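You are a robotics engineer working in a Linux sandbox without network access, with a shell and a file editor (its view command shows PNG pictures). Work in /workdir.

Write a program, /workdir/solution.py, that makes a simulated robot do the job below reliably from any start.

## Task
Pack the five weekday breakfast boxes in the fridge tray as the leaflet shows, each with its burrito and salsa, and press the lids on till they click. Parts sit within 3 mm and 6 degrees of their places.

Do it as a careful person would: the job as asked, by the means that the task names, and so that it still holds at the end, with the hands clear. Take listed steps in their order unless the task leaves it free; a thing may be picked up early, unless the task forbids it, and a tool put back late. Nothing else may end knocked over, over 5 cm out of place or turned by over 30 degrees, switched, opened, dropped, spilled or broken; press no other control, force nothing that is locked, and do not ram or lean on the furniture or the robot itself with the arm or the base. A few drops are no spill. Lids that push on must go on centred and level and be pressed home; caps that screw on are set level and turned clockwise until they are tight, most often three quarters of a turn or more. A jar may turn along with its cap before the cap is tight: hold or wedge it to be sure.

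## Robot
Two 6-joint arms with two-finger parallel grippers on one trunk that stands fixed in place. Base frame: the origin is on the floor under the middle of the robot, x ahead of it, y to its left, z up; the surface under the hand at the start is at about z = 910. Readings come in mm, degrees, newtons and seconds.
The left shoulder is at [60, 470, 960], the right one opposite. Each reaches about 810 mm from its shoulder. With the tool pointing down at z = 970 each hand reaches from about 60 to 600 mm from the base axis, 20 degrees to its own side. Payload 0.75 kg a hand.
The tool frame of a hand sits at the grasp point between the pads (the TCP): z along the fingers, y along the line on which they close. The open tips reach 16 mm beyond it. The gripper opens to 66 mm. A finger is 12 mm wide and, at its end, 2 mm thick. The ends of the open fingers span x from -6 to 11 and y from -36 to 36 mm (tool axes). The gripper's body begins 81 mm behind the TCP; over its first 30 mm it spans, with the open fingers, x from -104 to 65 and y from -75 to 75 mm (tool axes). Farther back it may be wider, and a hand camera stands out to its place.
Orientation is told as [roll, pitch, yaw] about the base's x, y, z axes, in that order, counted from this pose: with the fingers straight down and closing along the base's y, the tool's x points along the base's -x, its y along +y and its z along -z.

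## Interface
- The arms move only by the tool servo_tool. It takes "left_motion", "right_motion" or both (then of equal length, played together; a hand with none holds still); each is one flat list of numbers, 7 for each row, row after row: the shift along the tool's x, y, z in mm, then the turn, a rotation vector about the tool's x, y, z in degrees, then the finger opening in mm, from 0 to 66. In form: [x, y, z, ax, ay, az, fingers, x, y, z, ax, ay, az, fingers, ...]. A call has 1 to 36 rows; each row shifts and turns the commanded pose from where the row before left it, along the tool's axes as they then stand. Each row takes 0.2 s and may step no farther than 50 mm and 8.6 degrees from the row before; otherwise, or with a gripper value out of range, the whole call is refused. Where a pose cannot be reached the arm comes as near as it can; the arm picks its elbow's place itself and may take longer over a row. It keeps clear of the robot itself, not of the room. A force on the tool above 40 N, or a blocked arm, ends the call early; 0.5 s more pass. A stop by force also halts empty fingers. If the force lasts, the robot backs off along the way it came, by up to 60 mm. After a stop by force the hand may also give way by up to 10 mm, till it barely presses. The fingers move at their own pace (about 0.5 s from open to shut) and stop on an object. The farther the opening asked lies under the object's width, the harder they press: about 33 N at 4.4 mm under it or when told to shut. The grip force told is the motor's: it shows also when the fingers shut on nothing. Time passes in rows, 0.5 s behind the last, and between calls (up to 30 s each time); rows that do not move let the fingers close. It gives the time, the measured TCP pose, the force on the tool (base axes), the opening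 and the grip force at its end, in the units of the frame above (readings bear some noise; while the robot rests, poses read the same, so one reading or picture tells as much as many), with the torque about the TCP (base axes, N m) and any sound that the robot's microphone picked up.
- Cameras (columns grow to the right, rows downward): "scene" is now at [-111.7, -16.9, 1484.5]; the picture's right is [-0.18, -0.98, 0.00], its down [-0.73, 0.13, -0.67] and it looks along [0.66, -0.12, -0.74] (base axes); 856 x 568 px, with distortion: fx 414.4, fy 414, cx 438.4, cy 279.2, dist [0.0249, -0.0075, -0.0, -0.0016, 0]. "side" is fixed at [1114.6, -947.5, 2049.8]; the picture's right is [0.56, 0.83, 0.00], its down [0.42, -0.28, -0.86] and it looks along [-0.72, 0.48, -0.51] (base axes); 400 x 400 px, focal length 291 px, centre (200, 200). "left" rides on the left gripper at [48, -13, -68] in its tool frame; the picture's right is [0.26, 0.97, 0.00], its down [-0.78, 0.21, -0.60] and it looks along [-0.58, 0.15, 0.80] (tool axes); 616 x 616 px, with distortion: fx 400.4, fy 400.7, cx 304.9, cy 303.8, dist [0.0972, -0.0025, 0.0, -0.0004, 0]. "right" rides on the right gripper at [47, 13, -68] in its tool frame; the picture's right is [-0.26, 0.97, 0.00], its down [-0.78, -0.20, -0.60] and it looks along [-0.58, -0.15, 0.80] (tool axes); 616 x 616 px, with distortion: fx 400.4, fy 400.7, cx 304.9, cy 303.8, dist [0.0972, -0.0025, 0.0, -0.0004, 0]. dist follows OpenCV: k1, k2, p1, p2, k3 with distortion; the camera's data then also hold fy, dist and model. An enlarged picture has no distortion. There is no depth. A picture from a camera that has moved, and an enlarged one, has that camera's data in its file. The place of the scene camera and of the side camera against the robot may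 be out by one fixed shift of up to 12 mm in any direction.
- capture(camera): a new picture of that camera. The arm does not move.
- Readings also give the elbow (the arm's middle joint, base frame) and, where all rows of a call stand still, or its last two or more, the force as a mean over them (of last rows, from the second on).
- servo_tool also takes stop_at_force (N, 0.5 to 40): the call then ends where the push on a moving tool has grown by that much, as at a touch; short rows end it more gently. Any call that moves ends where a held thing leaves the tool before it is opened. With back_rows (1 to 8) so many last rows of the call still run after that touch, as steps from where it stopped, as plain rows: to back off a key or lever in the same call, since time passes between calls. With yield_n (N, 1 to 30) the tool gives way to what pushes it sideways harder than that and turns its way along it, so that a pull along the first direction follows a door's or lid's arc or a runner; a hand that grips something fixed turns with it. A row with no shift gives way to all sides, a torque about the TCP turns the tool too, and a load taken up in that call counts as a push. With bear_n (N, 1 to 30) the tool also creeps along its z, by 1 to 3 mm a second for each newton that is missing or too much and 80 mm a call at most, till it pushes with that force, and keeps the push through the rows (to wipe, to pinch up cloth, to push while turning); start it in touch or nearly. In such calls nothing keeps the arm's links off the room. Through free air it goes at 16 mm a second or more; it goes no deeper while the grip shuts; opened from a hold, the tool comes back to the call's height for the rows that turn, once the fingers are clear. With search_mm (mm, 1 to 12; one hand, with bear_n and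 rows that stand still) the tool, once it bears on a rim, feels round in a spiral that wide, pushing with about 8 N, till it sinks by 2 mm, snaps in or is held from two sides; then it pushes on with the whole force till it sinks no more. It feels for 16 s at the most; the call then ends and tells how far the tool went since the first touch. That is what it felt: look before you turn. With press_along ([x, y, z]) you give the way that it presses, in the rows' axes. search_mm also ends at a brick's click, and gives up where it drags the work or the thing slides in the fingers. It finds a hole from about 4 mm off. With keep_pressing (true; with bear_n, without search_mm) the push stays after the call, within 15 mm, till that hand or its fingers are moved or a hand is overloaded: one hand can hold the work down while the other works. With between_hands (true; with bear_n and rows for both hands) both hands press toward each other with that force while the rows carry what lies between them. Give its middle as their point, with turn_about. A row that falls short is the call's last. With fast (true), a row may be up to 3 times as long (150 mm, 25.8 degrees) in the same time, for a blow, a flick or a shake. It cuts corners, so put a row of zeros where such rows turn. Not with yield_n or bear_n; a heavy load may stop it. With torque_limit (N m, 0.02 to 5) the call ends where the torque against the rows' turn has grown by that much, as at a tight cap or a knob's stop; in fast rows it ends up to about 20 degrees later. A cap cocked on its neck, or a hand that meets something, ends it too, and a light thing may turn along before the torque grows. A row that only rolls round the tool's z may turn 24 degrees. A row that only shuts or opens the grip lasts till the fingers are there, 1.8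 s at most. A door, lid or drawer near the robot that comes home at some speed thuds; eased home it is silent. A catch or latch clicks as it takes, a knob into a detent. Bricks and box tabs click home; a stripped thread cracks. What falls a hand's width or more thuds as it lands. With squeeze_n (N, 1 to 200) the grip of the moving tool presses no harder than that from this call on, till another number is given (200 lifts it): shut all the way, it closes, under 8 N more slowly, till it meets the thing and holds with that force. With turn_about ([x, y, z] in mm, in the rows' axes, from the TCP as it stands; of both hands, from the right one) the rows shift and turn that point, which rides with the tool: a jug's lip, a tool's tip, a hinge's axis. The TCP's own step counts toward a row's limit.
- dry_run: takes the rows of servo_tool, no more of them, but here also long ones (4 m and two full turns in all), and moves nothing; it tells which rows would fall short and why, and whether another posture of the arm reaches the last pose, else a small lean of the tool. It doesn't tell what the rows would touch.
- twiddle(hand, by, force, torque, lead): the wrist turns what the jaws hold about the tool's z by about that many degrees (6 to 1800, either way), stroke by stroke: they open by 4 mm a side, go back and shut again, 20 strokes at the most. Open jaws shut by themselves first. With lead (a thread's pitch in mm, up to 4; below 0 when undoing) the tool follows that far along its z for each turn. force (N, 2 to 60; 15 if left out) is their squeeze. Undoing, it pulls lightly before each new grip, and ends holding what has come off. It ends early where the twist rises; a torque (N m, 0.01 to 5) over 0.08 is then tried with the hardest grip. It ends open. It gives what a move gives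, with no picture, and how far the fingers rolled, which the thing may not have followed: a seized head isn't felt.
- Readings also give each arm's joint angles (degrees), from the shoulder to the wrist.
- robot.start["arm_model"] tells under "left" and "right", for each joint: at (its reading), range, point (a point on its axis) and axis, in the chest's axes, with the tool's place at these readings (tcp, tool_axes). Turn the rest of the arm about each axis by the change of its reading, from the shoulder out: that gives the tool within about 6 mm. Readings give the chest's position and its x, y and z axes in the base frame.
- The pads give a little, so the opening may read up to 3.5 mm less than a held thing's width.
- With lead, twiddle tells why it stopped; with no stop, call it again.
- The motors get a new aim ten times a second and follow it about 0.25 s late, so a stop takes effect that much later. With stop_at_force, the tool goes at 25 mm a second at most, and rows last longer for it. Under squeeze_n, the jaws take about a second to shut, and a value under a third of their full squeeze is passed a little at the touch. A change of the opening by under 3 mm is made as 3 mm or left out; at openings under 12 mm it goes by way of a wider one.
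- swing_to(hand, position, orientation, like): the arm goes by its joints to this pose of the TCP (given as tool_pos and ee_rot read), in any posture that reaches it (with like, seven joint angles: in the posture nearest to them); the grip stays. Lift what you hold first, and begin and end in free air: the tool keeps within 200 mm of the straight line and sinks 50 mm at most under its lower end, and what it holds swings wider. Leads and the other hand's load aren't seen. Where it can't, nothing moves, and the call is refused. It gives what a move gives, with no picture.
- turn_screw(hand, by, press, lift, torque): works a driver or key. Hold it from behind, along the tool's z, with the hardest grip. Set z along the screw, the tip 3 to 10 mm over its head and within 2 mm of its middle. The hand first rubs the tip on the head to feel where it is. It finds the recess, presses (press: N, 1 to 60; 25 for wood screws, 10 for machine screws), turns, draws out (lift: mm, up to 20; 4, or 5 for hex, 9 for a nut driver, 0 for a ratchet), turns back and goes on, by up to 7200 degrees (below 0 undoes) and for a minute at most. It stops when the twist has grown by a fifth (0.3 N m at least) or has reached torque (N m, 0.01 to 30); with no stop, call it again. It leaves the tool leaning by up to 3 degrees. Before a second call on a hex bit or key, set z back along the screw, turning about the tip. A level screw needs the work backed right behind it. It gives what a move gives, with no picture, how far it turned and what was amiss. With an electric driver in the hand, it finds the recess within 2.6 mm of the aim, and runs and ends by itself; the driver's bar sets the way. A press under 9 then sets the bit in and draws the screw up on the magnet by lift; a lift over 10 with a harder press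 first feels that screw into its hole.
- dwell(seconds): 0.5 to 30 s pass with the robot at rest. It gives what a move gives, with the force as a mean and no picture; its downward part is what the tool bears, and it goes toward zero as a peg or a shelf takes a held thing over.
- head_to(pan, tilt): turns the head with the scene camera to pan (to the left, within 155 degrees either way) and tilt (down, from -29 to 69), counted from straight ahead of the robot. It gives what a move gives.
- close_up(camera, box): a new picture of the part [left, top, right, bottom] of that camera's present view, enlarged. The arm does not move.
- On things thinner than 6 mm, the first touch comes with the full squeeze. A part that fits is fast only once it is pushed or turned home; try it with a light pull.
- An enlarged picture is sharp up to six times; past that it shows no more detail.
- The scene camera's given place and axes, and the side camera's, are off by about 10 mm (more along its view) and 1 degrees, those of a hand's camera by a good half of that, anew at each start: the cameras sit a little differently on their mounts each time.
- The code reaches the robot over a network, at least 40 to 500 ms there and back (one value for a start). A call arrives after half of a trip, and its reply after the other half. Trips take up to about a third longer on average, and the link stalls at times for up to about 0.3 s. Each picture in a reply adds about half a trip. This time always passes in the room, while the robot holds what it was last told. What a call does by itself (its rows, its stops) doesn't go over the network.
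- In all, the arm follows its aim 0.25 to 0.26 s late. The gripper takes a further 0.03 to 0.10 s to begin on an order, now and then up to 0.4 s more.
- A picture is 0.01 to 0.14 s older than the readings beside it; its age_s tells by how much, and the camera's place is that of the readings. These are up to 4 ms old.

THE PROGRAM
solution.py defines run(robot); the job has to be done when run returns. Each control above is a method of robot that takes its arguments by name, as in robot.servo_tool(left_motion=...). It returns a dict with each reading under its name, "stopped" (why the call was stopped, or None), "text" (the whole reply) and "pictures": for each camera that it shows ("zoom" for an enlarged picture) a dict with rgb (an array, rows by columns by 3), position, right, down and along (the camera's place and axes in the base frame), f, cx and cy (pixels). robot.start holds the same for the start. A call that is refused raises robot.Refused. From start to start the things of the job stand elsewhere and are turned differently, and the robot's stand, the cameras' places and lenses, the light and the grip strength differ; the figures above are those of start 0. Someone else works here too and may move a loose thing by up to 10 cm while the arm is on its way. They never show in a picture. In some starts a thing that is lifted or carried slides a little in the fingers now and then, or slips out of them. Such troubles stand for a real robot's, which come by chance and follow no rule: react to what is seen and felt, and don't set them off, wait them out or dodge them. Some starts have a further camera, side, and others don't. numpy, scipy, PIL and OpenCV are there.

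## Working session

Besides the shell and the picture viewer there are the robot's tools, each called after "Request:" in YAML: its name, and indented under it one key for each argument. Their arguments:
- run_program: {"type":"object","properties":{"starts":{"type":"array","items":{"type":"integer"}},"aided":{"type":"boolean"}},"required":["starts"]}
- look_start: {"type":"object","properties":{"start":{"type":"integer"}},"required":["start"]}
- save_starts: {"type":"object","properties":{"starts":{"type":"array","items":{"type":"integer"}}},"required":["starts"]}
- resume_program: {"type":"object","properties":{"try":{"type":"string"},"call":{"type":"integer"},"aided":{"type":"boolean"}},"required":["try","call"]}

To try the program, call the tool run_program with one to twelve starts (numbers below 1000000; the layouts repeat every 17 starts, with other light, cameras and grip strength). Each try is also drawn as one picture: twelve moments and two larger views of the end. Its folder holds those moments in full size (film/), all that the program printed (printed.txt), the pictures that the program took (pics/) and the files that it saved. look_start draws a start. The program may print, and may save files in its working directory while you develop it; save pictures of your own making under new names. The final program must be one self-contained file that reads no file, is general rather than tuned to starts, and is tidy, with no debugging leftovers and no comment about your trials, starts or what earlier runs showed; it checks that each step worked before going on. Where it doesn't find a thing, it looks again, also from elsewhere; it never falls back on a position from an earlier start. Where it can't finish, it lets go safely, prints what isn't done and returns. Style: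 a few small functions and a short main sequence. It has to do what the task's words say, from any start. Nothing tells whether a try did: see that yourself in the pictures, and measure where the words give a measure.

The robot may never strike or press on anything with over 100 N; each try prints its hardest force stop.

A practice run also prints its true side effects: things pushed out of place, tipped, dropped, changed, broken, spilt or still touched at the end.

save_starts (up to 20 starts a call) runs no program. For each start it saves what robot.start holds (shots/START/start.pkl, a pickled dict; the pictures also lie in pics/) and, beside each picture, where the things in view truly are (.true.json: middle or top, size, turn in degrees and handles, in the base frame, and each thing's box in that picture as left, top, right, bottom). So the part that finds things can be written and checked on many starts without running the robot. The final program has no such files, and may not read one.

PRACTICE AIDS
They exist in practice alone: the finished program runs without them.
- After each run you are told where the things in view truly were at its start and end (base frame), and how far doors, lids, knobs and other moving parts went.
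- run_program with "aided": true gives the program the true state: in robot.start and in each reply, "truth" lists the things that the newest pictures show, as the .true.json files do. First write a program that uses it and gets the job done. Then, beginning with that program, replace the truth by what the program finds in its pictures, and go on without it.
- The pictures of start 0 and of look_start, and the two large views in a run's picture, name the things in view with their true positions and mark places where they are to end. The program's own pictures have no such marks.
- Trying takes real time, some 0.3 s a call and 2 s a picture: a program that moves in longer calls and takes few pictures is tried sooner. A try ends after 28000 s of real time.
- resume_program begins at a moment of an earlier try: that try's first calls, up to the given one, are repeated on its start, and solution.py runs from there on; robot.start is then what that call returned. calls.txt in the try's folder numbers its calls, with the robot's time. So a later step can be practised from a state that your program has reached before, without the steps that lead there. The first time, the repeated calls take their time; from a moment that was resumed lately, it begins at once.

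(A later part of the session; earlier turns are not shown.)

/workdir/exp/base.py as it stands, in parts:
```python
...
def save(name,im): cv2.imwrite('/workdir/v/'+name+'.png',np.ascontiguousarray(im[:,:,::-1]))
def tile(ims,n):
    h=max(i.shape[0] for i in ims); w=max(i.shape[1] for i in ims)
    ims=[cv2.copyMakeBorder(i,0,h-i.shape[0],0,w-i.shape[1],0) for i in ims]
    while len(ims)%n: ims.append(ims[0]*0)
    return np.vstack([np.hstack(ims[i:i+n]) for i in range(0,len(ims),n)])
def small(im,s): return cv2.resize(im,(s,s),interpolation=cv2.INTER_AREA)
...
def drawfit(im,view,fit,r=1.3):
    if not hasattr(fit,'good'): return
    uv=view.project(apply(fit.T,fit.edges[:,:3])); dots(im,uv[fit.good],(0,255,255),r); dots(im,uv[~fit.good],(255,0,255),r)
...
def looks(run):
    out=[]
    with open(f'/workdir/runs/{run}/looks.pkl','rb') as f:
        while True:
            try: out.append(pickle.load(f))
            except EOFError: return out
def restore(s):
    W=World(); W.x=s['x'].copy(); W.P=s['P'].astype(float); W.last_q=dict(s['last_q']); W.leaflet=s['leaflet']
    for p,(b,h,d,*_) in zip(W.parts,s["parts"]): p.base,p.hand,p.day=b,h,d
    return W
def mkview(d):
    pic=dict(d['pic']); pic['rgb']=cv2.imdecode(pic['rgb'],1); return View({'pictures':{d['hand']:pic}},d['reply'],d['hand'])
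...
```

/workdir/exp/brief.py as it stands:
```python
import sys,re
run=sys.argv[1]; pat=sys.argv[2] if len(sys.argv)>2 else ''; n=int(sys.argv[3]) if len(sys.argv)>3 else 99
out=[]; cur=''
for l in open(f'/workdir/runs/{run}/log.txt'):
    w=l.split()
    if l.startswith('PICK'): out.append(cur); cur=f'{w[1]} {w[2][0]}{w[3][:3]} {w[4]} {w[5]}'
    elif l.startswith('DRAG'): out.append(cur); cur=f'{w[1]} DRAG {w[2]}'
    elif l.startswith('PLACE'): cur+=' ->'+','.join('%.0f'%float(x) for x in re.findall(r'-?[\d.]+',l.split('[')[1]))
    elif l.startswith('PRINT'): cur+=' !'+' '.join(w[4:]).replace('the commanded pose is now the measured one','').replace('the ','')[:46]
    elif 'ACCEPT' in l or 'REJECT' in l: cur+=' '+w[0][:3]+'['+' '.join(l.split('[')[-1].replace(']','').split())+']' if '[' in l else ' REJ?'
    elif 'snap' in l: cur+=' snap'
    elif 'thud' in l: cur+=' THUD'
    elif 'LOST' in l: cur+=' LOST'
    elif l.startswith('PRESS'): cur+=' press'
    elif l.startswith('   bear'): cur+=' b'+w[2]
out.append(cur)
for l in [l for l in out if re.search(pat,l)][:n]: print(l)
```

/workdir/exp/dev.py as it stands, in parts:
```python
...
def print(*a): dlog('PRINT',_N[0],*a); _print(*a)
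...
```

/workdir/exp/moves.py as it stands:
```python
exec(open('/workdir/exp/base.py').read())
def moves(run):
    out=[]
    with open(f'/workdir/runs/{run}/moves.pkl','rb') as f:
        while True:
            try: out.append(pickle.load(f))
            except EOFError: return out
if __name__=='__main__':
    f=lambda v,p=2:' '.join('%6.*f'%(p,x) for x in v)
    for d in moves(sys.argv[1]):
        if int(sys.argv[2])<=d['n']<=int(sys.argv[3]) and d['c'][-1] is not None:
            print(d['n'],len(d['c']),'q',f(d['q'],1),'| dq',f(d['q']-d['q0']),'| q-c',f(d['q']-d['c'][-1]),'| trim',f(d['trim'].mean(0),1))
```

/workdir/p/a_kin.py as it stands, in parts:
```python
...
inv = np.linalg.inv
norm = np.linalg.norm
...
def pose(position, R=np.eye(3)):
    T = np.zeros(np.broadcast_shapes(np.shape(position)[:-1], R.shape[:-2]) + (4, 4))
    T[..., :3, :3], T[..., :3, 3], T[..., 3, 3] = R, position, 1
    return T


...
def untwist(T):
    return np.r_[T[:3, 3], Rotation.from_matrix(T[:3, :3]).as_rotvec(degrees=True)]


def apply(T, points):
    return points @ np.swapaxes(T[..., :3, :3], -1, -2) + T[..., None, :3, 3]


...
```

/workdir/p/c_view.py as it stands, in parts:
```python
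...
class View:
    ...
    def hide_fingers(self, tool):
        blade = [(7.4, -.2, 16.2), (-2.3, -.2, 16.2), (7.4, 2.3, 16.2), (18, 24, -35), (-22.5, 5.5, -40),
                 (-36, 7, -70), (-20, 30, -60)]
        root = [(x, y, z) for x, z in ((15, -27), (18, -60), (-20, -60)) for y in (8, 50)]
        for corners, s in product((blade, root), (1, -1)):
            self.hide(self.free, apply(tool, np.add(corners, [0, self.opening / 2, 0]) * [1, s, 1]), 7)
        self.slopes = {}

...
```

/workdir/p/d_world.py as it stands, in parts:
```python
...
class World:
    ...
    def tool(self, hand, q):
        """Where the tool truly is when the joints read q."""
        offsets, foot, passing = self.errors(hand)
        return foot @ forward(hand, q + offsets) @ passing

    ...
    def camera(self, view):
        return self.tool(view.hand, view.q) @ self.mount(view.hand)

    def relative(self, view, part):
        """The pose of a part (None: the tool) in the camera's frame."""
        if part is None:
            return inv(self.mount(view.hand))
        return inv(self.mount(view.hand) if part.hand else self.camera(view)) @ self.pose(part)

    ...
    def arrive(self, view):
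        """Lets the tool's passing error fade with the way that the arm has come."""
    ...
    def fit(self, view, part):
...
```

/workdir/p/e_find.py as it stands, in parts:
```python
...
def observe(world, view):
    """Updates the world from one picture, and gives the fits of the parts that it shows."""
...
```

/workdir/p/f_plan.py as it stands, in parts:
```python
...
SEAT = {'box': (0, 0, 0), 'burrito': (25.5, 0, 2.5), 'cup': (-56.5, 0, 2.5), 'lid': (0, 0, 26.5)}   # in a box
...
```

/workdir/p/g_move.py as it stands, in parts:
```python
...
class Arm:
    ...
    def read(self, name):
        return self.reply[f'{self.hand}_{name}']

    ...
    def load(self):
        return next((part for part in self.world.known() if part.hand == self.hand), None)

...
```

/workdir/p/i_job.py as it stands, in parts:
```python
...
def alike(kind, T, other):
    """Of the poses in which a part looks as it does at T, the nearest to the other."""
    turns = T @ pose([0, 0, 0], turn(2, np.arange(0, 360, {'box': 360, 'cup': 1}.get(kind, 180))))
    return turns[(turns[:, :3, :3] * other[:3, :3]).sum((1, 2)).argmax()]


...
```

```bash
cd /workdir && cat > exp/lids.py <<'E'
exec(open('/workdir/exp/moves.py').read().split("if __name__")[0])
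import re
for run in sys.argv[1:]:
    L=looks(run); M={d['n']:d for d in moves(run)}; log=open(f'/workdir/runs/{run}/log.txt').read().split('\n')
    for i,l in enumerate(log):
        if l.startswith('PICK'): pick=l.split()[-1]
        if l.startswith('PLACE') and ' lid ' in l and re.search(r' 94\d\.',l):
            n=int(l.split()[1]); j=i+1
            while not log[j].startswith(('SHUT','TROUBLE','ADVANCE')): j+=1
            st=[x.split() for x in log[i:j] if x.startswith('   stroke') and x.split()[2]!='12']
            lk=[int(x.split()[1]) for x in log[i:j] if x.startswith('  look')]
            if not st: print(run[-2:],n,pick,log[j][:60]); continue
            d=[d for d in L if d['n']==lk[-1]][0]; W=restore(d['world']); v=mkview(d); observe(W,v); h=d['hand']
            lid=[p for p in W.parts if p.hand==h][0]; tgt=np.array([float(x) for x in re.findall(r'-?[\d.]+',l.split('[')[1])][:3])
            box=min((p for p in W.parts if p.kind=='box' and p.base is not None),key=lambda p:norm(W.pose(p)[:2,3]-tgt[:2])); S=W.pose(box)@pose(SEAT['lid'])
            e,k=int(st[0][1]),int(st[0][5]); out=[]
            for c in range(e-k+1,e+1):
                D=untwist(inv(S)@alike('lid',W.tool(h,M[c]['q'])@W.pose(lid),S)); out.append('(%.1f %.1f z%.1f p%.1f y%.1f F%.0f)'%(*D[:3],D[4],D[5],M[c]['F'][2]))
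            k=j
            while not log[k].startswith('ADVANCE') and k<len(log)-1: k+=1
            ev=['snap' if 'snap' in x else 'b%s:%.1f'%(x.split()[2],float(re.findall(r'-?[\d.]+',x.split('[')[1])[2])-S[2,3]-28) for x in log[i:k] if x.startswith('   bear') or 'snap' in x]
            print(run[-2:],n,pick,*out,'DOWN!' if 'TROUBLE' in log[j] else '',*ev)
E
python3 exp/lids.py 030_start{25,28,31,18,27,32} 2>&1 | cut -c1-250
```

```text
25 528 R-30/28 (-0.1 -0.7 z1.5 p-0.1 y0.0 F-1)  b8:4.0 snap b15:5.6
25 561 R-30/46 (-0.0 -0.6 z4.0 p0.1 y-0.4 F-1) (-0.3 0.0 z-0.2 p0.2 y-0.4 F-1)  b8:7.7 b15:6.6 snap b25:5.8
25 596 R-60/46 (-1.1 -0.5 z3.0 p-0.3 y0.1 F-3) (-1.1 -1.4 z0.0 p-0.4 y0.0 F2)  b8:9.0 b15:10.5 snap b25:5.4
25 660 L-30/28 (0.6 -1.5 z3.4 p-0.3 y-0.3 F0) (0.5 -1.2 z3.4 p-0.3 y-0.2 F-1) (0.7 -0.5 z0.3 p0.0 y-0.1 F-1)  b8:10.6 b15:8.5 snap b25:5.4
25 765 L-30/28 (-1.1 0.7 z5.2 p-0.7 y-0.0 F0) (-1.5 1.3 z3.8 p-0.6 y-0.0 F-2) (-1.7 1.5 z1.1 p-0.4 y-0.1 F0)  b8:3.6 b15:3.0 b25:2.6 snap
28 1000 R45/35 (-0.3 -0.0 z-1.3 p-0.1 y0.3 F-0)  b8:3.0 b15:3.0 b25:3.0 snap
28 1030 R-30/28 (-0.1 0.9 z1.5 p-0.4 y0.2 F1) (-0.7 0.2 z-1.4 p-0.0 y0.2 F-1)  snap b8:2.5
28 1059 R-30/35 (-0.7 -0.5 z0.7 p-0.3 y0.1 F-2)  b8:5.9 b15:5.2 b25:3.6 snap
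28 1088 R-45/46 (-0.1 -0.8 z0.1 p0.1 y-0.0 F-2)  b8:4.5 b15:4.5 b25:4.3 snap
28 1160 L-30/28 (2.0 -0.3 z8.6 p-0.6 y-0.0 F6) (3.5 -1.1 z7.7 p-0.8 y0.1 F12) (4.2 -1.2 z7.6 p-0.8 y0.2 F10) (5.4 -1.7 z7.6 p-0.9 y0.3 F12) DOWN!
28 1212 L-30/35 (0.8 -2.0 z11.4 p-1.0 y1.2 F7) (1.6 -2.8 z11.1 p-1.4 y1.3 F12) (2.1 -2.9 z11.0 p-1.7 y1.5 F13) (2.2 -2.7 z10.9 p-1.8 y1.4 F16)  snap
31 631 R-30/28 (2.2 0.9 z7.7 p-0.9 y0.4 F4) (2.7 0.8 z7.2 p-1.0 y0.5 F7) (3.6 1.8 z5.0 p-1.0 y1.0 F8) (3.9 1.7 z3.9 p-0.9 y1.1 F4)  b8:2.0 b15:2.5 b25:2.5 snap
31 669 R-30/28 (-0.4 0.5 z0.3 p-0.2 y-0.1 F-3)  snap b8:2.9
31 697 R-30/35 (0.1 -0.1 z-0.5 p0.0 y0.0 F-2)  snap b8:4.2
31 752 R-45/46 (1.5 1.3 z7.5 p-1.2 y0.1 F12) (1.3 1.2 z7.1 p-1.4 y-0.0 F14) (1.5 1.7 z7.3 p-1.7 y-0.0 F14) (1.7 2.1 z7.5 p-1.7 y-0.0 F12) DOWN!
31 818 R-60/46 (-0.3 -0.4 z0.7 p-0.1 y-0.1 F-1)  b8:4.8 b15:4.6 b25:5.0 snap
31 903 L-30/35 (0.6 -0.2 z10.7 p-0.8 y0.1 F2) (2.4 -1.6 z10.1 p-1.1 y-0.1 F8) (3.2 -2.3 z7.7 p-1.1 y-0.5 F5) (4.1 -3.0 z6.5 p-1.3 y-0.7 F11) DOWN!
31 936 L-30/28 (0.1 -0.9 z2.9 p-0.2 y-0.1 F2) (-0.1 -0.8 z2.6 p-0.2 y-0.2 F2) (0.1 -1.1 z1.1 p-0.1 y-0.3 F2)  b8:10.1 b15:9.0 b25:8.8
31 1007 L-30/41 TROUBLE in place the clear lid has slipped
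31 1033 L-45/28 (0.5 -0.8 z-0.5 p-0.0 y0.0 F3)  snap b8:3.7
18 1213 R-30/28 (-0.4 0.2 z4.2 p-0.3 y0.2 F-0) (-0.3 -0.9 z2.2 p-0.0 y0.0 F-2) (0.2 -0.9 z1.7 p-0.0 y0.1 F-1)  snap b8:2.3
18 1246 R-30/46 (0.7 -0.1 z5.2 p-0.6 y0.2 F-1) (0.4 -0.4 z4.5 p-0.5 y0.2 F0) (0.2 -0.2 z-0.2 p-0.3 y0.2 F-1)  b8:6.1 b15:4.5 snap b25:4.2
18 1283 R-60/46 (0.7 1.3 z11.2 p-0.6 y0.2 F1) (1.1 1.7 z11.4 p-0.7 y0.3 F3) (1.5 2.2 z10.7 p-1.1 y0.4 F6) (1.8 2.5 z10.7 p-1.5 y0.3 F6) DOWN!
18 1354 R-45/46 (-1.1 -0.2 z4.6 p0.0 y0.3 F-0) (-0.4 0.8 z7.9 p-0.2 y0.4 F-2) (-0.5 0.4 z4.2 p-0.1 y0.1 F0) (-0.7 -0.5 z0.9 p0.2 y0.0 F-2)  snap
18 1424 L-30/28 (-0.6 -0.7 z0.1 p0.4 y-0.3 F1)  b8:2.9 b15:3.1 snap b25:2.3
27 1900 R-30/28 (0.3 0.7 z1.3 p-0.3 y0.2 F3)  b8:2.7 b15:2.3 b25:1.3 snap
27 1944 R-30/28 (0.6 0.1 z1.9 p-0.4 y-0.2 F0) (1.7 0.1 z1.3 p-0.7 y-0.6 F3)  b8:11.0 b15:11.1 b25:10.4
27 2086 L-30/28 (0.1 -0.3 z3.7 p-0.2 y-0.1 F-1) (0.0 -0.3 z3.7 p-0.2 y-0.1 F-1) (-0.5 0.8 z-0.2 p0.2 y-0.1 F-2)  snap b8:4.1
32 1886 R-30/35 TROUBLE in place the clear lid does not get over its place
32 2225 L-30/35 (0.2 0.2 z0.3 p0.2 y0.2 F-1)  b8:3.5 b15:3.1 b25:3.5 snap
```

```bash
cd /workdir && cat > exp/held.py <<'E'
# in-hand looks: believed centre (prior, posterior) against truth, corrected by the tray/other parts' offset
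exec(open('/workdir/exp/base.py').read())
HALF={'box':16,'burrito':21.2,'cup':20,'lid':14}
NAME={'box':'breakfast box','burrito':'burrito','cup':'salsa cup','lid':'box lid'}
def cache_held(run):
    import os
    f=f'/tmp/held_{run}.pkl'
    if not os.path.exists(f): pickle.dump([d for d in looks(run) if any(p[1]==d['hand'] for p in d['world']['parts'])],open(f,'wb'))
    return pickle.load(open(f,'rb'))
def truth_err(W,v,p,d):
    C=W.camera(v)@W.relative(v,p); c=apply(C,np.array([[0,0,HALF[p.kind]]]))[0]
    ts=[t for t in d['truth'] or [] if NAME[p.kind] in t['name'] and norm(t['centre']-c)<40]
    if not ts: return None
    t=min(ts,key=lambda t:norm(t['centre']-c)); return c-t['centre']
if __name__=='__main__':
  kind=sys.argv[1]
  for run in sys.argv[2:]:
    for d in cache_held(run):
        W=restore(d['world']); p=[p for p in W.parts if p.hand==d['hand']][0]
        if p.kind!=kind: continue
        v=mkview(d); a=truth_err(W,v,p,d); T0=W.pose(p); f=observe(W,v).get(p); b=truth_err(W,v,p,d)
        print(run[-2:],d['n'],d['hand'][0],'%.2f/%d'%(f.match,f.seen) if f else '-',a if a is None else a.round(1),b if b is None else b.round(1),untwist(inv(T0)@W.pose(p)).round(1))
E
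python3 exp/held.py lid 030_start{31,28,27,18} 2>&1 | cut -c1-150
```

```text
31 631 r 0.84/45 None None [ 0.6  0.5 -0.2 -1.3 -0.1 -0.1]
31 634 r - None None [ 0. -0.  0. -0. -0. -0.]
31 635 r 0.63/41 None None [ 0.9 -1.5  1.3 -0.1  1.6  0.7]
31 669 r 0.85/46 None None [ 0.   1.3 -0.  -0.2 -0.2  0.2]
31 671 r 0.66/47 None None [ 0.8 -0.5 -1.3  0.2 -0.4  0.1]
31 697 r 0.80/46 None None [ 0.5 -0.1 -1.7  1.1 -1.4  0.7]
31 699 r 0.77/47 None None [-0.1  0.7  0.1 -0.5 -0.2 -0.6]
31 752 r 0.95/42 None None [ 0.4  0.8  0.3  0.1  0.  -0.3]
31 755 r - None None [-0. -0.  0. -0.  0. -0.]
31 756 r 0.72/46 None None [-8.5 -0.4 -1.4 -0.4  0.2 -0.2]
31 818 r 0.93/40 None None [ 0.1  0.3 -0.1  0.2  0.  -0.1]
31 821 r 0.67/42 None None [-0.6 -0.3 -1.6 -0.1  1.9 -0.2]
31 876 r 0.96/49 None None [ 0.4  0.4  0.3 -0.2  0.  -0.4]
31 879 r 0.98/49 None None [-0.  -0.   0.  -0.1  0.1  0. ]
31 903 l 1.00/42 None None [ 0.2  0.3  0.2  0.2 -0.1  0.1]
31 906 l - None None [-0.  0. -0.  0.  0. -0.]
31 907 l 0.79/39 None None [-1.7 -2.1  3.8 -0.9 -0.8 -0.3]
31 936 l 1.00/42 None None [ 0.1  0.7 -0.2 -0.2  0.1 -0. ]
31 939 l - None None [ 0.  0. -0.  0. -0. -0.]
31 940 l 0.63/51 None None [ 5.2  2.  -9.7  3.7 -1.9  2.4]
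31 1007 l 1.00/44 None None [-0.1 -0.2  0.   0.1  0.2  0.4]
31 1010 l - None None [ 0. -0.  0. -0. -0.  0.]
31 1011 l - None None [ 0. -0.  0. -0. -0.  0.]
31 1033 l 1.00/36 None None [ 0.2 -0.2 -0.4 -0.1  0.1  0.1]
31 1036 l 0.63/35 None None [ 0.6 -0.1 -1.4  0.  -1.2  0. ]
28 1000 r 0.84/43 None None [ 0.   0.1  1.3 -0.1  0.1 -0. ]
28 1003 r 0.83/46 None None [ 0.6 -0.3 -1.1  0.  -0.1  0. ]
28 1030 r 0.98/45 None None [ 0.1  0.8  0.1 -0.1 -0.   0.1]
28 1032 r 0.78/45 None None [ 0.2 -0.5 -1.2  0.1 -1.1  0.5]
28 1059 r 0.98/45 None None [-0.1  0.3  0.   0.2 -0.3  0.2]
28 1061 r 0.69/45 None None [ 0.4 -0.1 -0.3  0.1  0.2 -0.1]
28 1088 r 1.00/39 None None [-0.1 -0.2  0.6 -0.2  0.4 -0.4]
28 1090 r 0.69/39 None None [ 0.5  0.1 -1.3  0.1 -0.2  0.1]
28 1126 r 0.89/46 None None [-0.3  0.5 -0.3 -0.5 -0.6  0.9]
28 1129 r 1.00/46 None None [-0.1 -0.1  0.7  0.4  0.7  0.2]
28 1160 l 0.91/44 None None [ 0.2 -0.4  0.8 -1.1 -1.7  0.7]
28 1163 l 0.83/42 None None [ 0.1 -0.   0.1  0.6  1.1 -0.7]
28 1212 l 1.00/42 None None [-1.2  0.2  1.2  0.4  0.2 -0.6]
28 1215 l 0.91/45 None None [ 1.2  0.4 -1.7 -0.  -0.3 -0. ]
27 1900 r 0.87/45 None None [-3.4 -1.  -2.8 -0.6  2.5  0.4]
27 1903 r 0.80/46 None None [ 0.8 -0.2 -1.1  0.3 -2.  -0.1]
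27 1944 r 0.67/43 None None [-2.1 -4.8 -4.9 -0.2  4.6 -0.9]
27 1947 r - None None [ 0.  0.  0.  0. -0.  0.]
27 1948 r 0.83/46 None None [-3.1 -0.4 -6.9  0.8  3.5 -1. ]
27 2056 r 0.98/45 None None [-0.8  1.  -1.7 -0.   0.1 -0.3]
27 2058 r 0.96/45 None None [ 3.  -0.2 -0.5 -0.6 -3.6  0.4]
27 2086 l 1.00/41 None None [ 0.5 -0.5  0.2 -0.2  0.3 -0.1]
27 2089 l 0.88/42 None None [ 0.1 -0.  -0.  -0.  -0.2 -0. ]
18 1213 r 0.96/45 None None [ 0.1 -0.6 -0.  -0.2 -0.1  0.1]
18 1216 r 0.83/46 None None [-1.  -0.2 -1.6 -0.2  0.5  0.1]
18 1246 r 1.00/46 None None [-0.   0.2 -0.3 -0.1 -0.1  0.2]
18 1249 r 0.98/46 None None [ 0.  -0.   0.1  0.   0.  -0. ]
18 1283 r 1.00/41 None None [ 0.   1.1  0.5 -0.1 -0.1 -0. ]
18 1286 r 0.82/40 None None [-1.6 -0.1 -0.1  0.4  0.3 -0.2]
18 1354 r 1.00/40 None None [ 0.3  0.1  0.2 -0.  -0.2  0.3]
18 1357 r 0.78/41 None None [-0.4 -0.2 -1.4  0.   1.2 -0.1]
18 1393 r 0.93/45 None None [ 0.2 -0.3  0.1  0.3  0.2 -0.3]
18 1396 r 0.98/45 None None [ 0.   0.  -0.1  0.1 -0.1  0. ]
18 1424 l 0.98/42 None None [-0.2  0.1  0.5 -0.  -0.1 -0.3]
18 1427 l 0.88/41 None None [-0.   0.1 -0.2  0.7  0.2  0. ]
```

```bash
cd /workdir && cat > /tmp/t.py <<'E'
exec(open('/workdir/exp/held.py').read().split("if __name__")[0])
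ims=[]
for run,ns in (('030_start31',(903,906,936,939)),('030_start18',(1283,1286))):
  for d in cache_held(run):
    if d['n'] not in ns: continue
    W=restore(d['world']); p=[p for p in W.parts if p.hand==d['hand']][0]; v=mkview(d); im=cv2.imdecode(d['pic']['rgb'],1)
    W.arrive(v); v.hide_fingers(W.relative(v,None)); f=W.fit(v,p); drawfit(im,v,f,1.5)
    cv2.putText(im,str(d['n']),(5,25),0,.8,(255,255,0),2); ims.append(im)
    print(d['n'],[ (t['name'],t['centre']) for t in d['truth'] if 'lid' in t['name']])
save('a',tile(ims,3))
E
python3 /tmp/t.py
```

```text
903 []
906 []
936 []
939 []
1283 []
1286 []
```

View /workdir/v/a.png

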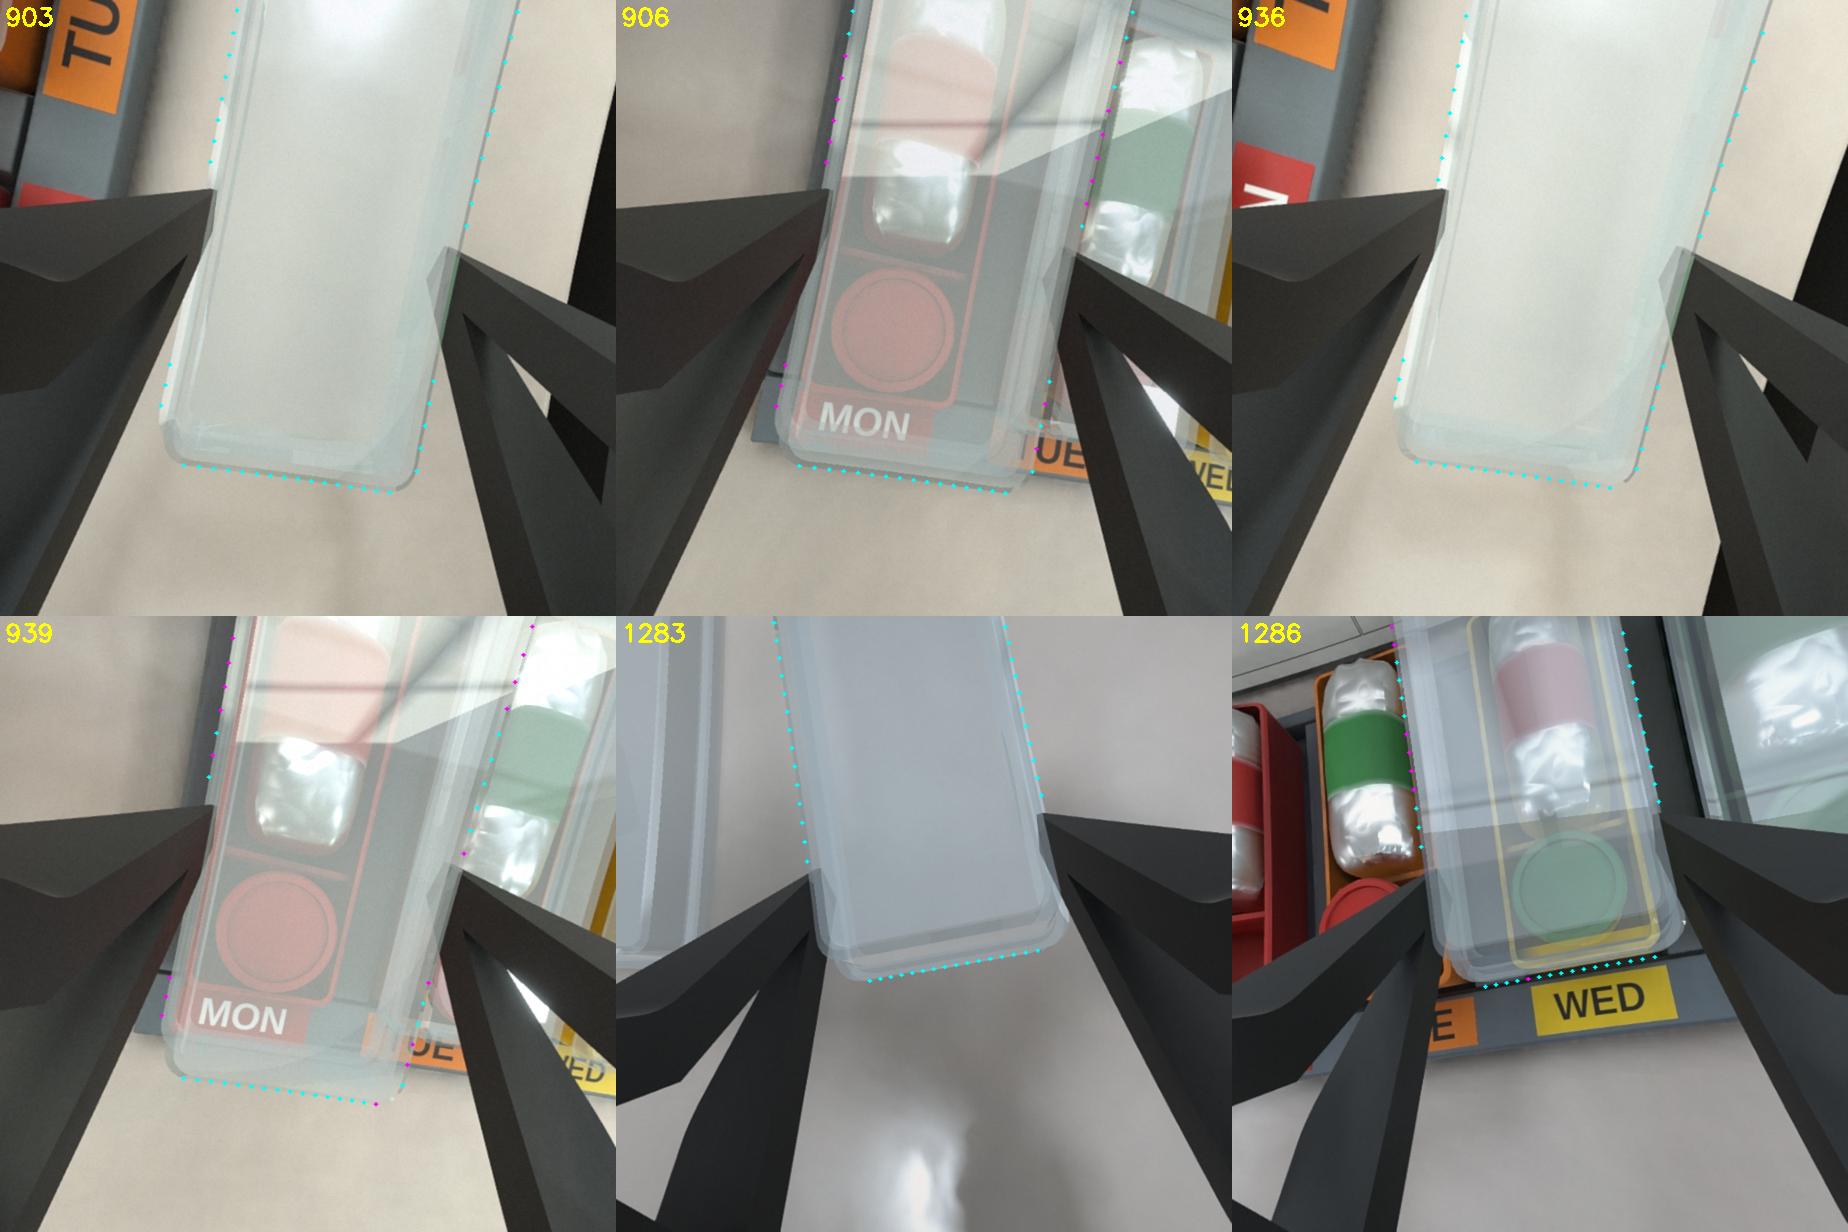

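```bash
cd /workdir && for k in box cup; do python3 exp/held.py $k 030_start22 | awk '{print}' | cut -c1-130 | head -44; done
```

```text
22 37 l 1.00/39 [-0.6 -4.3 -0.9] [-0.  -4.3  0.4] [-0.   0.7  1.2  0.1  0.3  0.2]
22 40 l 0.97/39 [-2.  -5.1 -0.7] [-2.1 -3.8 -0.7] [ 1.2  0.   0.6 -0.  -2.4 -0. ]
22 46 l 0.97/38 [-3.  -3.8 -0.1] [-2.6 -4.2  0.5] [-0.  -0.   0.3  0.1 -0.1  0. ]
22 66 r 0.98/45 [-2.8 -4.7 -0.1] [-2.8 -4.6 -0.2] [ 0.   0.1 -0.3  0.  -0.  -0.2]
22 69 r 0.87/45 [-3.3 -4.8  0.2] [-3.5 -5.1  0.4] [ 0.3 -0.   0.2  0.  -0.9 -0.2]
22 73 r 0.89/46 [-3.8 -4.8  0.8] [-3.6 -4.9  1. ] [ 0.   0.1 -0.1  0.2 -0.2 -0. ]
22 91 l 1.00/40 [ 0.1 -3.7 -0. ] [-0.3 -3.4  0.2] [-0.2 -0.5  0.3 -0.5  0.2 -0.2]
22 94 l 1.00/38 [-2.3 -5.1 -0.5] [-1.9 -3.8  1.2] [ 0.9 -0.1  0.5 -0.1 -1.8 -0. ]
22 98 l 0.97/38 [-1.8 -3.5  0.8] [-2.2 -4.1  0.8] [ 0.  -0.   0.2 -0.  -0.  -0. ]
22 130 l - [ 0.2 -6.7  6.2] [ 0.2 -6.7  6.2] [0. 0. 0. 0. 0. 0.]
22 131 l - [ 0.2 -6.7  6.2] [ 0.2 -6.7  6.2] [0. 0. 0. 0. 0. 0.]
22 147 l 1.00/44 [-1.2 -4.9  0. ] [-1.2 -4.9  0.5] [ 0.   0.1  0.4  0.1 -0.1 -0.2]
22 150 l 0.82/44 [-2.  -4.6  1.2] [-2.  -4.4  1.3] [-0.2 -0.1  0.1 -0.1 -0.  -0.1]
22 153 l 0.65/43 [-1.7 -4.2  0.5] [-2.  -4.3  1.2] [-0.2 -0.3  0.7 -0.3 -0.2  0.2]
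22 186 l 1.00/53 [-0.4 -5.1  0.6] [-0.2 -5.1  0.6] [-0.1  0.2 -0.1 -0.  -0.  -0.2]
22 189 l 1.00/48 [-0.8 -4.6 -1.6] [-1.9 -4.7 -0.4] [-1.8  0.1  1.2  0.2  3.2 -0.1]
22 194 l 0.81/48 [ 0.  -3.7 -0.2] [-2.4 -4.4  0.1] [-4.  -0.4  0.3  0.3  6.4 -0.3]
22 222 l 1.00/40 [ 0.4 -5.3 -0.3] [-0.1 -5.2 -0.1] [-0.2 -0.5  0.3 -0.2  0.2 -0.6]
22 225 l 0.83/41 [-1.7 -4.6  1.7] [-2.6 -4.8  0. ] [-2.   0.1 -1.7 -0.2  3.5  0.2]
22 234 l 0.83/42 [-1.8 -4.4  0.9] [-2.6 -4.3  0.5] [-1.2 -0.2 -0.2 -0.   2.5  0.1]
22 265 l 0.98/66 [-1.5 -4.7 -0.5] [-0.  -4.7  0. ] [-0.   1.5  0.4  0.   0.1 -0.4]
22 268 l 0.94/66 [-2.4 -4.3  0.3] [-2.4 -4.3  0.6] [-0.1  0.   0.1  0.  -0.  -0. ]
22 272 l - [ 2.9 -3.6  3.5] [ 2.9 -3.6  3.5] [-0. -0.  0.  0. -0. -0.]
22 273 l 0.91/35 [ 2.9 -3.6  3.5] [-2.3 -4.3  1.7] [-10.2  -1.   -0.8  -1.3  18.1   0.7]
22 293 l 1.00/39 [-0.5 -5.  -0.3] [-1.  -4.7  0.6] [-0.1 -0.5  1.  -0.2 -0.5  0.5]
22 296 l 1.00/39 [-1.7 -5.1  1. ] [-2.3 -4.1  1.4] [-0.2  0.1  0.2  0.  -0.1  0.1]
22 303 l 0.92/39 [-2.9 -2.9  1.3] [-2.9 -3.1  1.2] [ 0.  -0.1 -0.  -0.2 -0.1 -0.1]
22 332 l 1.00/44 [ 0.7 -4.9  0.2] [ 0.2 -5.1  0.4] [ 0.2 -0.5  0.3 -0.2 -0.2 -0.1]
22 335 l 1.00/45 [-2.  -3.9  1.2] [-2.4 -4.   0.9] [-0.6  0.  -0.5  0.1  0.7 -0.1]
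22 338 l 0.96/45 [ 1.9 -4.6  9.8] [-1.7 -4.7  1.2] [-7.   0.2 -8.2  0.1 11.7  0.2]
22 361 l 1.00/43 [-1.1 -2.8 -1. ] [-1.2 -3.1 -0.6] [ 0.3 -0.   0.4  0.1 -0.1 -0.1]
22 364 l 0.91/47 [-2.3 -4.3  0.4] [-0.4 -4.2  0.5] [ 2.2  0.1  0.   0.3 -0.6 -0.2]
22 367 l 1.00/44 [-0.2 -4.4  0.8] [-0.  -4.1  1.2] [-0.1 -0.1  0.2 -0.1  0.6  0.1]
22 395 l - [-1.5 -5.   3.6] [-1.5 -5.   3.6] [0. 0. 0. 0. 0. 0.]
22 396 l - [-0.5 -5.   3.6] [-0.5 -5.   3.6] [0. 0. 0. 0. 0. 0.]
22 426 l - [-1.5 -4.2  3.6] [-1.5 -4.2  3.6] [ 0.  0.  0. -0.  0. -0.]
22 427 l - [-1.5 -4.2  3.6] [-1.5 -4.2  3.6] [ 0.  0.  0. -0.  0. -0.]
22 459 l - [-0.8 -6.4  5.9] [-0.8 -6.4  5.9] [ 0. -0. -0.  0. -0.  0.]
22 460 l - [-0.8 -6.4  5.9] [-0.8 -6.4  5.9] [ 0. -0. -0.  0. -0.  0.]
22 494 l - [-1.3 -5.7  7.5] [-1.3 -5.7  7.5] [ 0.  0.  0. -0.  0.  0.]
22 495 l - [-1.3 -5.7  7.5] [-1.3 -5.7  7.5] [ 0.  0.  0. -0.  0.  0.]
22 527 l - [-1.1 -6.9  5. ] [-1.1 -6.9  5. ] [-0.  0.  0.  0.  0. -0.]
22 528 l - [-1.1 -6.9  5. ] [-1.1 -6.9  5. ] [-0.  0.  0.  0.  0. -0.]
22 562 l - [-0.4 -6.7  4.1] [-0.4 -6.7  4.1] [-0.  0.  0. -0.  0. -0.]
22 1818 r 1.00/36 [-4.8 -4.1 -0.7] [-4.3 -3.7 -0.5] [ 0.5  0.4  0.1  0.2 -0.1 -0. ]
22 1821 r 1.00/35 [-3.9 -4.9 -0.1] [-3.9 -5.2  0. ] [ 0.1  0.   0.1  0.3 -0.3  0. ]
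22 1824 r 1.00/35 [-4.1 -5.3 -0.3] [-4.2 -5.3  0.2] [ 0.  -0.2  0.3 -0.2 -0.  -0. ]
22 1838 r 0.97/36 [-4.3 -3.3 -0.1] [-4.3 -3.3 -0.1] [ 0.1 -0.3  0.1 -0.6 -0.7  0. ]
22 1840 r 0.94/36 [-2.5 -4.  -0.5] [-2.1 -5.  -1.9] [-0.9  1.2 -0.5  2.2  1.9  0. ]
22 1844 r 0.97/36 [-1.1 -5.6 -2. ] [-0.9 -5.6 -1.9] [-0.   0.2 -0.1  0.4  0.1 -0. ]
```

```bash
cd /workdir && for s in 27 20 32 18 28 31 25; do python3 - $s <<'E'
import sys,re
cur=''; ev=[]; n=0
for l in open(f'/workdir/runs/030_start{sys.argv[1]}/log.txt'):
    if l.startswith('PICK'): cur=l.split(); k=0
    if cur and 'held [' in l and cur[3]!='burrito' and 'p' not in cur[-1]:
        k+=1; n+=1
        v=[float(x) for x in re.findall(r'-?[\d.]+',l.split('held [')[1].split(']')[0])]
        if (max(map(abs,v[:3]))>1.9 or max(map(abs,v[3:]))>2.9) and not (cur[3]=='lid' and k>1): ev.append(f'{cur[1]} {cur[3]} {cur[-1]} look{k}@{l.split()[1]} {v}')
print(sys.argv[1],n,*ev[:8],sep='\n    ')
E
done
cat > /tmp/t.py <<'E'
exec(open('/workdir/exp/held.py').read().split("if __name__")[0])
ims=[]
for run,ns in (('030_start27',(1900,1903,1944,1948,2056,2058)),):
  for d in cache_held(run):
    if d['n'] not in ns: continue
    W=restore(d['world']); p=[p for p in W.parts if p.hand==d['hand']][0]; v=mkview(d); im=cv2.imdecode(d['pic']['rgb'],1)
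    W.arrive(v); v.hide_fingers(W.relative(v,None)); f=W.fit(v,p); drawfit(im,v,f,1.5)
    cv2.putText(im,str(d['n']),(5,25),0,.8,(255,255,0),2); ims.append(small(im,500))
save('a',tile(ims,3))
E
python3 /tmp/t.py
```

```text
27
    42
    407 box L60/51 look1@425 [-0.8, -0.2, -2.3, -1.4, -2.8, 0.0]
    407 box L60/51 look2@428 [-0.4, 0.3, 2.8, 0.2, 3.0, -0.2]
    407 box L60/51 look3@432 [-0.2, 0.3, 2.5, 0.2, 2.9, -0.2]
    464 box L-45/35 look1@473 [0.1, 1.1, 3.0, 0.5, -0.2, -0.1]
    1890 lid R-30/28 look1@1900 [-3.4, -1.0, -2.8, -0.6, 2.5, 0.4]
    1923 lid R-30/28 look1@1944 [-2.1, -4.8, -4.9, -0.2, 4.6, -0.9]
20
    15
32
    33
    2163 lid R45/35 look1@2193 [-1.9, -2.5, 0.1, -0.0, 0.1, -1.1]
18
    42
    1123 cup L0/41 look2@1138 [-2.1, -0.1, -0.3, 0.1, 5.0, -0.2]
    1150 cup L0/28 look1@1161 [-0.8, 1.5, -0.4, 2.3, 3.1, 0.0]
    1175 cup L0/28 look1@1186 [-1.2, 2.5, -0.1, 4.2, 1.6, 0.0]
28
    50
31
    70
    478 cup R0/28 look2@490 [0.6, -2.1, -0.1, -3.4, -1.4, 0.1]
    502 cup R0/28 look1@511 [0.5, -2.9, -0.4, -3.6, -2.2, 0.0]
    545 cup R0/35 look2@558 [-0.3, -1.8, -0.3, -3.3, 0.2, 0.1]
    545 cup R0/35 look3@562 [-0.1, 2.3, -0.3, 3.9, 0.3, 0.1]
25
    44
    517 lid R-30/28 look1@528 [2.9, -0.5, -0.4, -0.5, -0.6, 0.1]
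    587 lid R-60/46 look1@596 [0.3, 0.2, -2.3, 0.2, -2.2, 0.1]
    650 lid L-30/28 look1@660 [0.5, -2.1, 0.5, 0.2, -0.2, 0.8]
```

View /workdir/v/a.png

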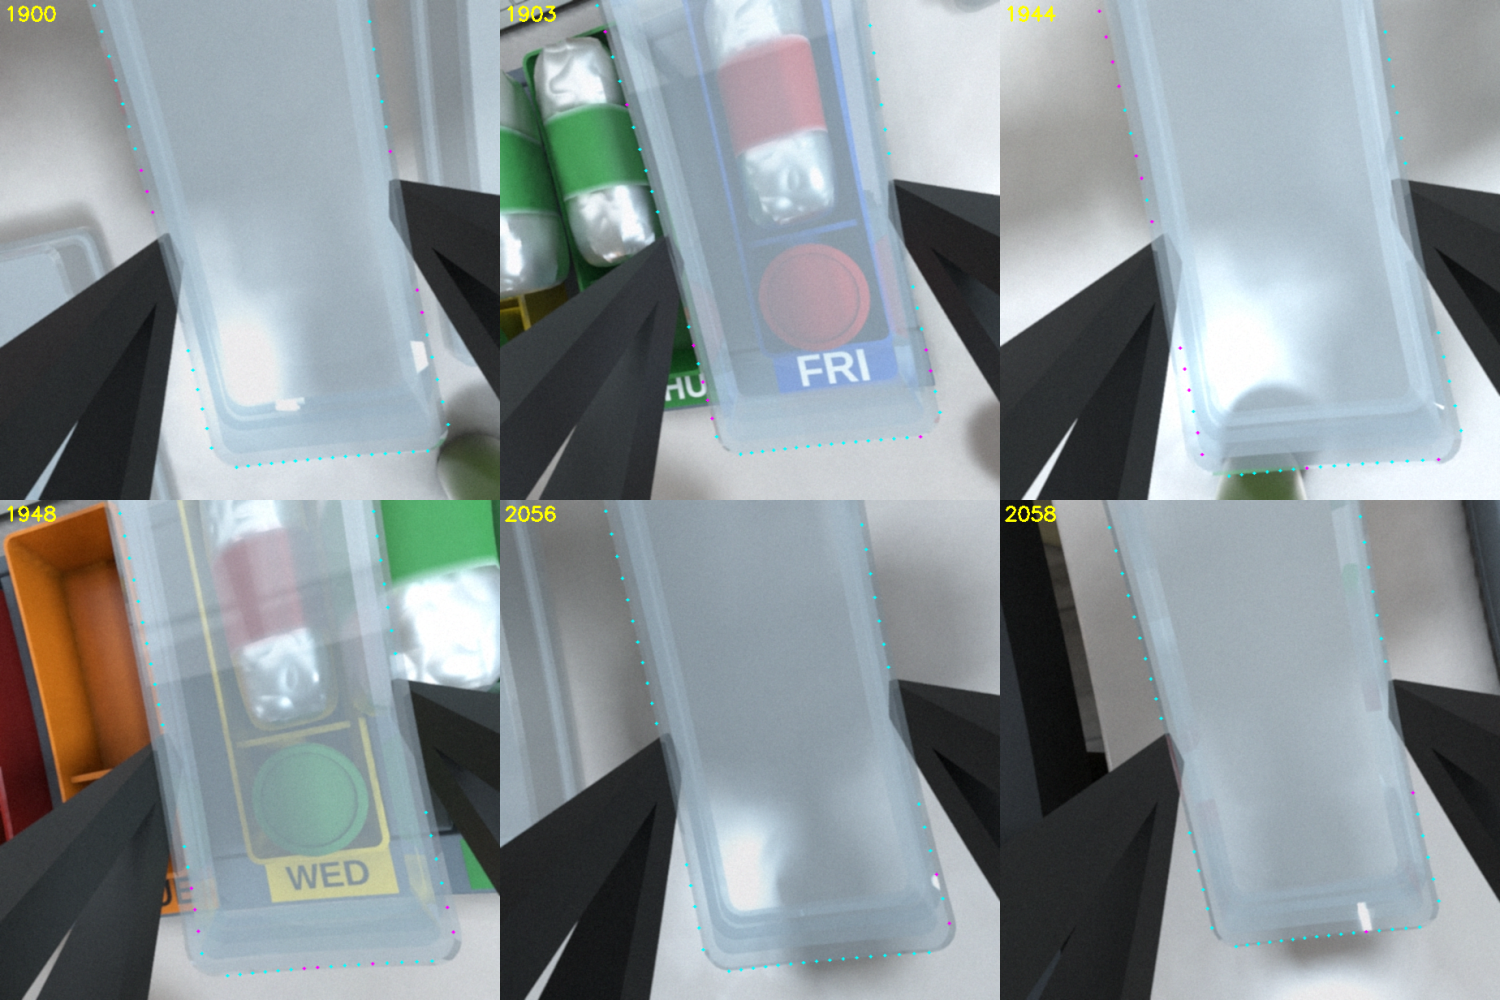

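```bash
cd /workdir && for s in 31 18; do n=$(grep -n "box\[[0-9]*, -\?[0-9]*, 93[3-9]\]" runs/030_start$s/log.txt | awk -F: '$1>150{print $1}' | tr '\n' ' '); echo $s $n; done; python3 - <<'E'
import pickle
for s in (31,18,28,25):
    e=pickle.load(open(f'/workdir/runs/030_start{s}/end.pkl','rb')); seen=set()
    for t in e['truth']:
        k=(t['name'],tuple(t['centre']))
        if k not in seen and ('box' in t['name'] or 'tray' in t['name']): seen.add(k); print(s,t['name'],t['centre'],t.get('turn'),end='; ')
    print(); 
print(e['truth'][0])
E
```

```text
31 347 832
18 722 728
31 fridge tray [547.0, -74.0, 918.0] None; 31 breakfast box [557.0, 97.0, 932.0] None; 31 breakfast box [555.0, 14.0, 932.0] None; 31 breakfast box [556.0, -68.0, 936.0] None; 31 breakfast box [555.0, -161.0, 932.0] None; 31 breakfast box [557.0, -244.0, 932.0] None; 
18 fridge tray [545.0, 27.0, 918.0] None; 18 breakfast box [550.0, 202.0, 936.0] None; 18 breakfast box [554.0, 111.0, 932.0] None; 18 breakfast box [553.0, 26.0, 932.0] None; 18 breakfast box [554.0, -59.0, 932.0] None; 18 breakfast box [555.0, -147.0, 932.0] None; 
28 fridge tray [547.0, -74.0, 918.0] None; 28 breakfast box [557.0, 97.0, 932.0] None; 28 breakfast box [557.0, 10.0, 932.0] None; 28 breakfast box [555.0, -74.0, 932.0] None; 28 breakfast box [555.0, -159.0, 932.0] None; 28 breakfast box [554.0, -245.0, 932.0] None; 
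25 fridge tray [551.0, 37.0, 918.0] None; 25 breakfast box [558.0, 209.0, 932.0] None; 25 breakfast box [559.0, 122.0, 932.0] None; 25 breakfast box [561.0, 36.0, 932.0] None; 25 breakfast box [560.0, -49.0, 932.0] None; 25 breakfast box [561.0, -135.0, 932.0] None; 
{'name': 'fridge tray', 'centre': [551.0, 37.0, 918.0], 'size': [430.0, 207.0, 15.0], 'yaw': -90.0, 'tilt': 0, 'foot_top_z': [910.0, 925.0]}
```

```bash
cd /workdir && sed -n 330,352p runs/030_start31/log.txt | cut -c1-170; echo; sed -n 708,730p runs/030_start18/log.txt | cut -c1-170; python3 exp/brief.py 030_start31 bur | cut -c1-150; grep -n "REVIEW 696\|REVIEW 686" -A8 runs/030_start31/log.txt | cut -c1-150
```

```text
  look 378 l t=889 gtra:0.99/85 gbur:0.85/62 rbur:0.97/30
   settle 379 1.3 n 1 d=490
   settle 381 0.5 n 1 d=490
   stroke 382 0 -0.2 n 1 [-0.5  0.1 -0.  -0.6 -0.  -0.2] F [-0.4, -0.1, -1.1]
   fingers 383 0 -> 40.6 6.3 2.1s
  look 385 l t=903 gtra:1.00/47 gbur:0.64/33 rbur:0.94/32 held [-0.4 -0.  -0.8 -0.7  0.2  0.6] op 40.6
PLACE 385 green burrito [589.7   8.4 918.4] 0
  look 387 l t=908 gbur:0.72/32 held [-0.1  0.2 -0.3  0.4 -0.6  0.3] op 40.6
   settle 389 0.4 n 2 d=597
   stroke 390 12 6.5 n 1 [-1.3 -0.8  0.  -1.3 -0.8 -0. ] F [-3.4, 5.0, -2.6]
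  look 391 l t=914  held [ 0. -0.  0. -0.  0. -0.] op 40.6
  look 392 l t=914 gbur:0.62/42 held [ 10.3  -1.4  -5.6  -0.  -10.3  -2. ] op 40.6
   ~ 393 box[553, 13, 932][-2, 0, 0]
   settle 399 2.4 n 7 d=622
   ~ 402 tra[546, -73, 918][-1, 0, 0]
   ~ 404 box[553, 14, 932][0, 1, 0]
   stroke 404 -0.5 -1.2 n 5 [-2.  -0.6  1.1 -2.   0.4 -1.1] F [7.5, -8.3, 0.6]
   ~ 405 box[553, 15, 933][0, 1, 1]
   fingers 405 45.6 -> 45.2 0.1 1.5s
   ~ 406 box[553, 14, 932][0, -1, -1] bur[579, 16, 941][0, -2, -1]
  look 408 l t=950 ybox:0.62/39 gbur:0.82/40
   result [-3.5  8.2 -0.8 -0.6 -0.3  0.5]
   REJECT green burrito 1 [-3.6  8.4 -0.4  0.6] [-3.4  8.  -1.1  0.3]

  look 914 r t=2084 clid:1.00/59 clid:0.92/48 clid:1.00/96 clid:1.00/91
  look 916 r t=2088 clid:0.83/63 clid:1.00/70 clid:0.98/63
  look 920 l t=2106 
  look 922 l t=2110 
  look 924 l t=2114 gtra:0.83/163 obox:0.99/67 ybox:1.00/52 gbox:1.00/35 +red burrito
ADVANCE 924
PICK 924 red burrito (466,213,910,-91) L3/20
  look 927 l t=2128 gtra:0.98/86 obox:1.00/21
INSPECT 927 [465.6 212.6]
  look 929 l t=2132 gtra:0.89/36
  look 931 l t=2136 gtra:0.97/87 obox:1.00/21
   settle 934 1.4 n 3 d=549
   settle 936 0.8 n 1 d=549
   stroke 939 0 -0.1 n 3 [ 0.3 -0.8 -0.   0.3 -0.8  0. ] F [-4.2, 3.0, -2.0]
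   ~ 940 box[549, 204, 936][-3, 0, 0]
   fingers 940 0 -> 3.1 7.0 4.3s
TROUBLE in pick the fingers missed the red burrito
PRINT 940 Trying again: the fingers missed the red burrito
RECOVER 940 
   settle 941 0.7 n 0 d=550
   ~ 942 box[550, 202, 936][1, -2, 0]
   stroke 942 1 0.5 n 1 [ 0.9 -0.9  0.5  1.2 -0.9 -0.5] F [1.1, 0.0, 0.1]
   fingers 943 8.1 -> 8.1 0.0 1.2s
235 rbur (374,-84,910,1) R3/20 ->587,-250,919,-1 ACC[-0.3 0.2 -0.5 -0.9]
259 gbur (366,-143,910,1) R3/28 ->588,-164,918,0 ACC[-1.5 0.7 -0.2 0.]
279 rbur (375,-6,910,-6) R3/41 ->588,-78,918,-1 REJ[-1. -0.6 -0.4 0.4]
300 rbur (587,-79,918,-0) R3/46 ->588,-78,918,-1 ACC[-0.1 -0.6 -0.3 0.7]
322 gbur (368,83,910,22) L3/55 ->590,8,918,0 !green burrito has slipped
341 gbur (367,84,910,23) L3/51 !green burrito has slipped
359 gbur (366,84,910,23) L3/55 !green burrito has slipped
376 gbur (364,84,910,23) L3/51 ->590,8,918,0 REJ[-3.4 8. -1.1 0.3]
408 gbur (586,16,918,0) L3/55 !green burrito has moved
415 gbur (589,10,918,3) L3/55 ->590,8,918,0 ACC[-0.7 -0.6 -0.2 -0.6]
436 rbur (361,164,910,3) L3/41 ->591,93,918,-1 ACC[0.7 -0.5 0.2 0.2]
```

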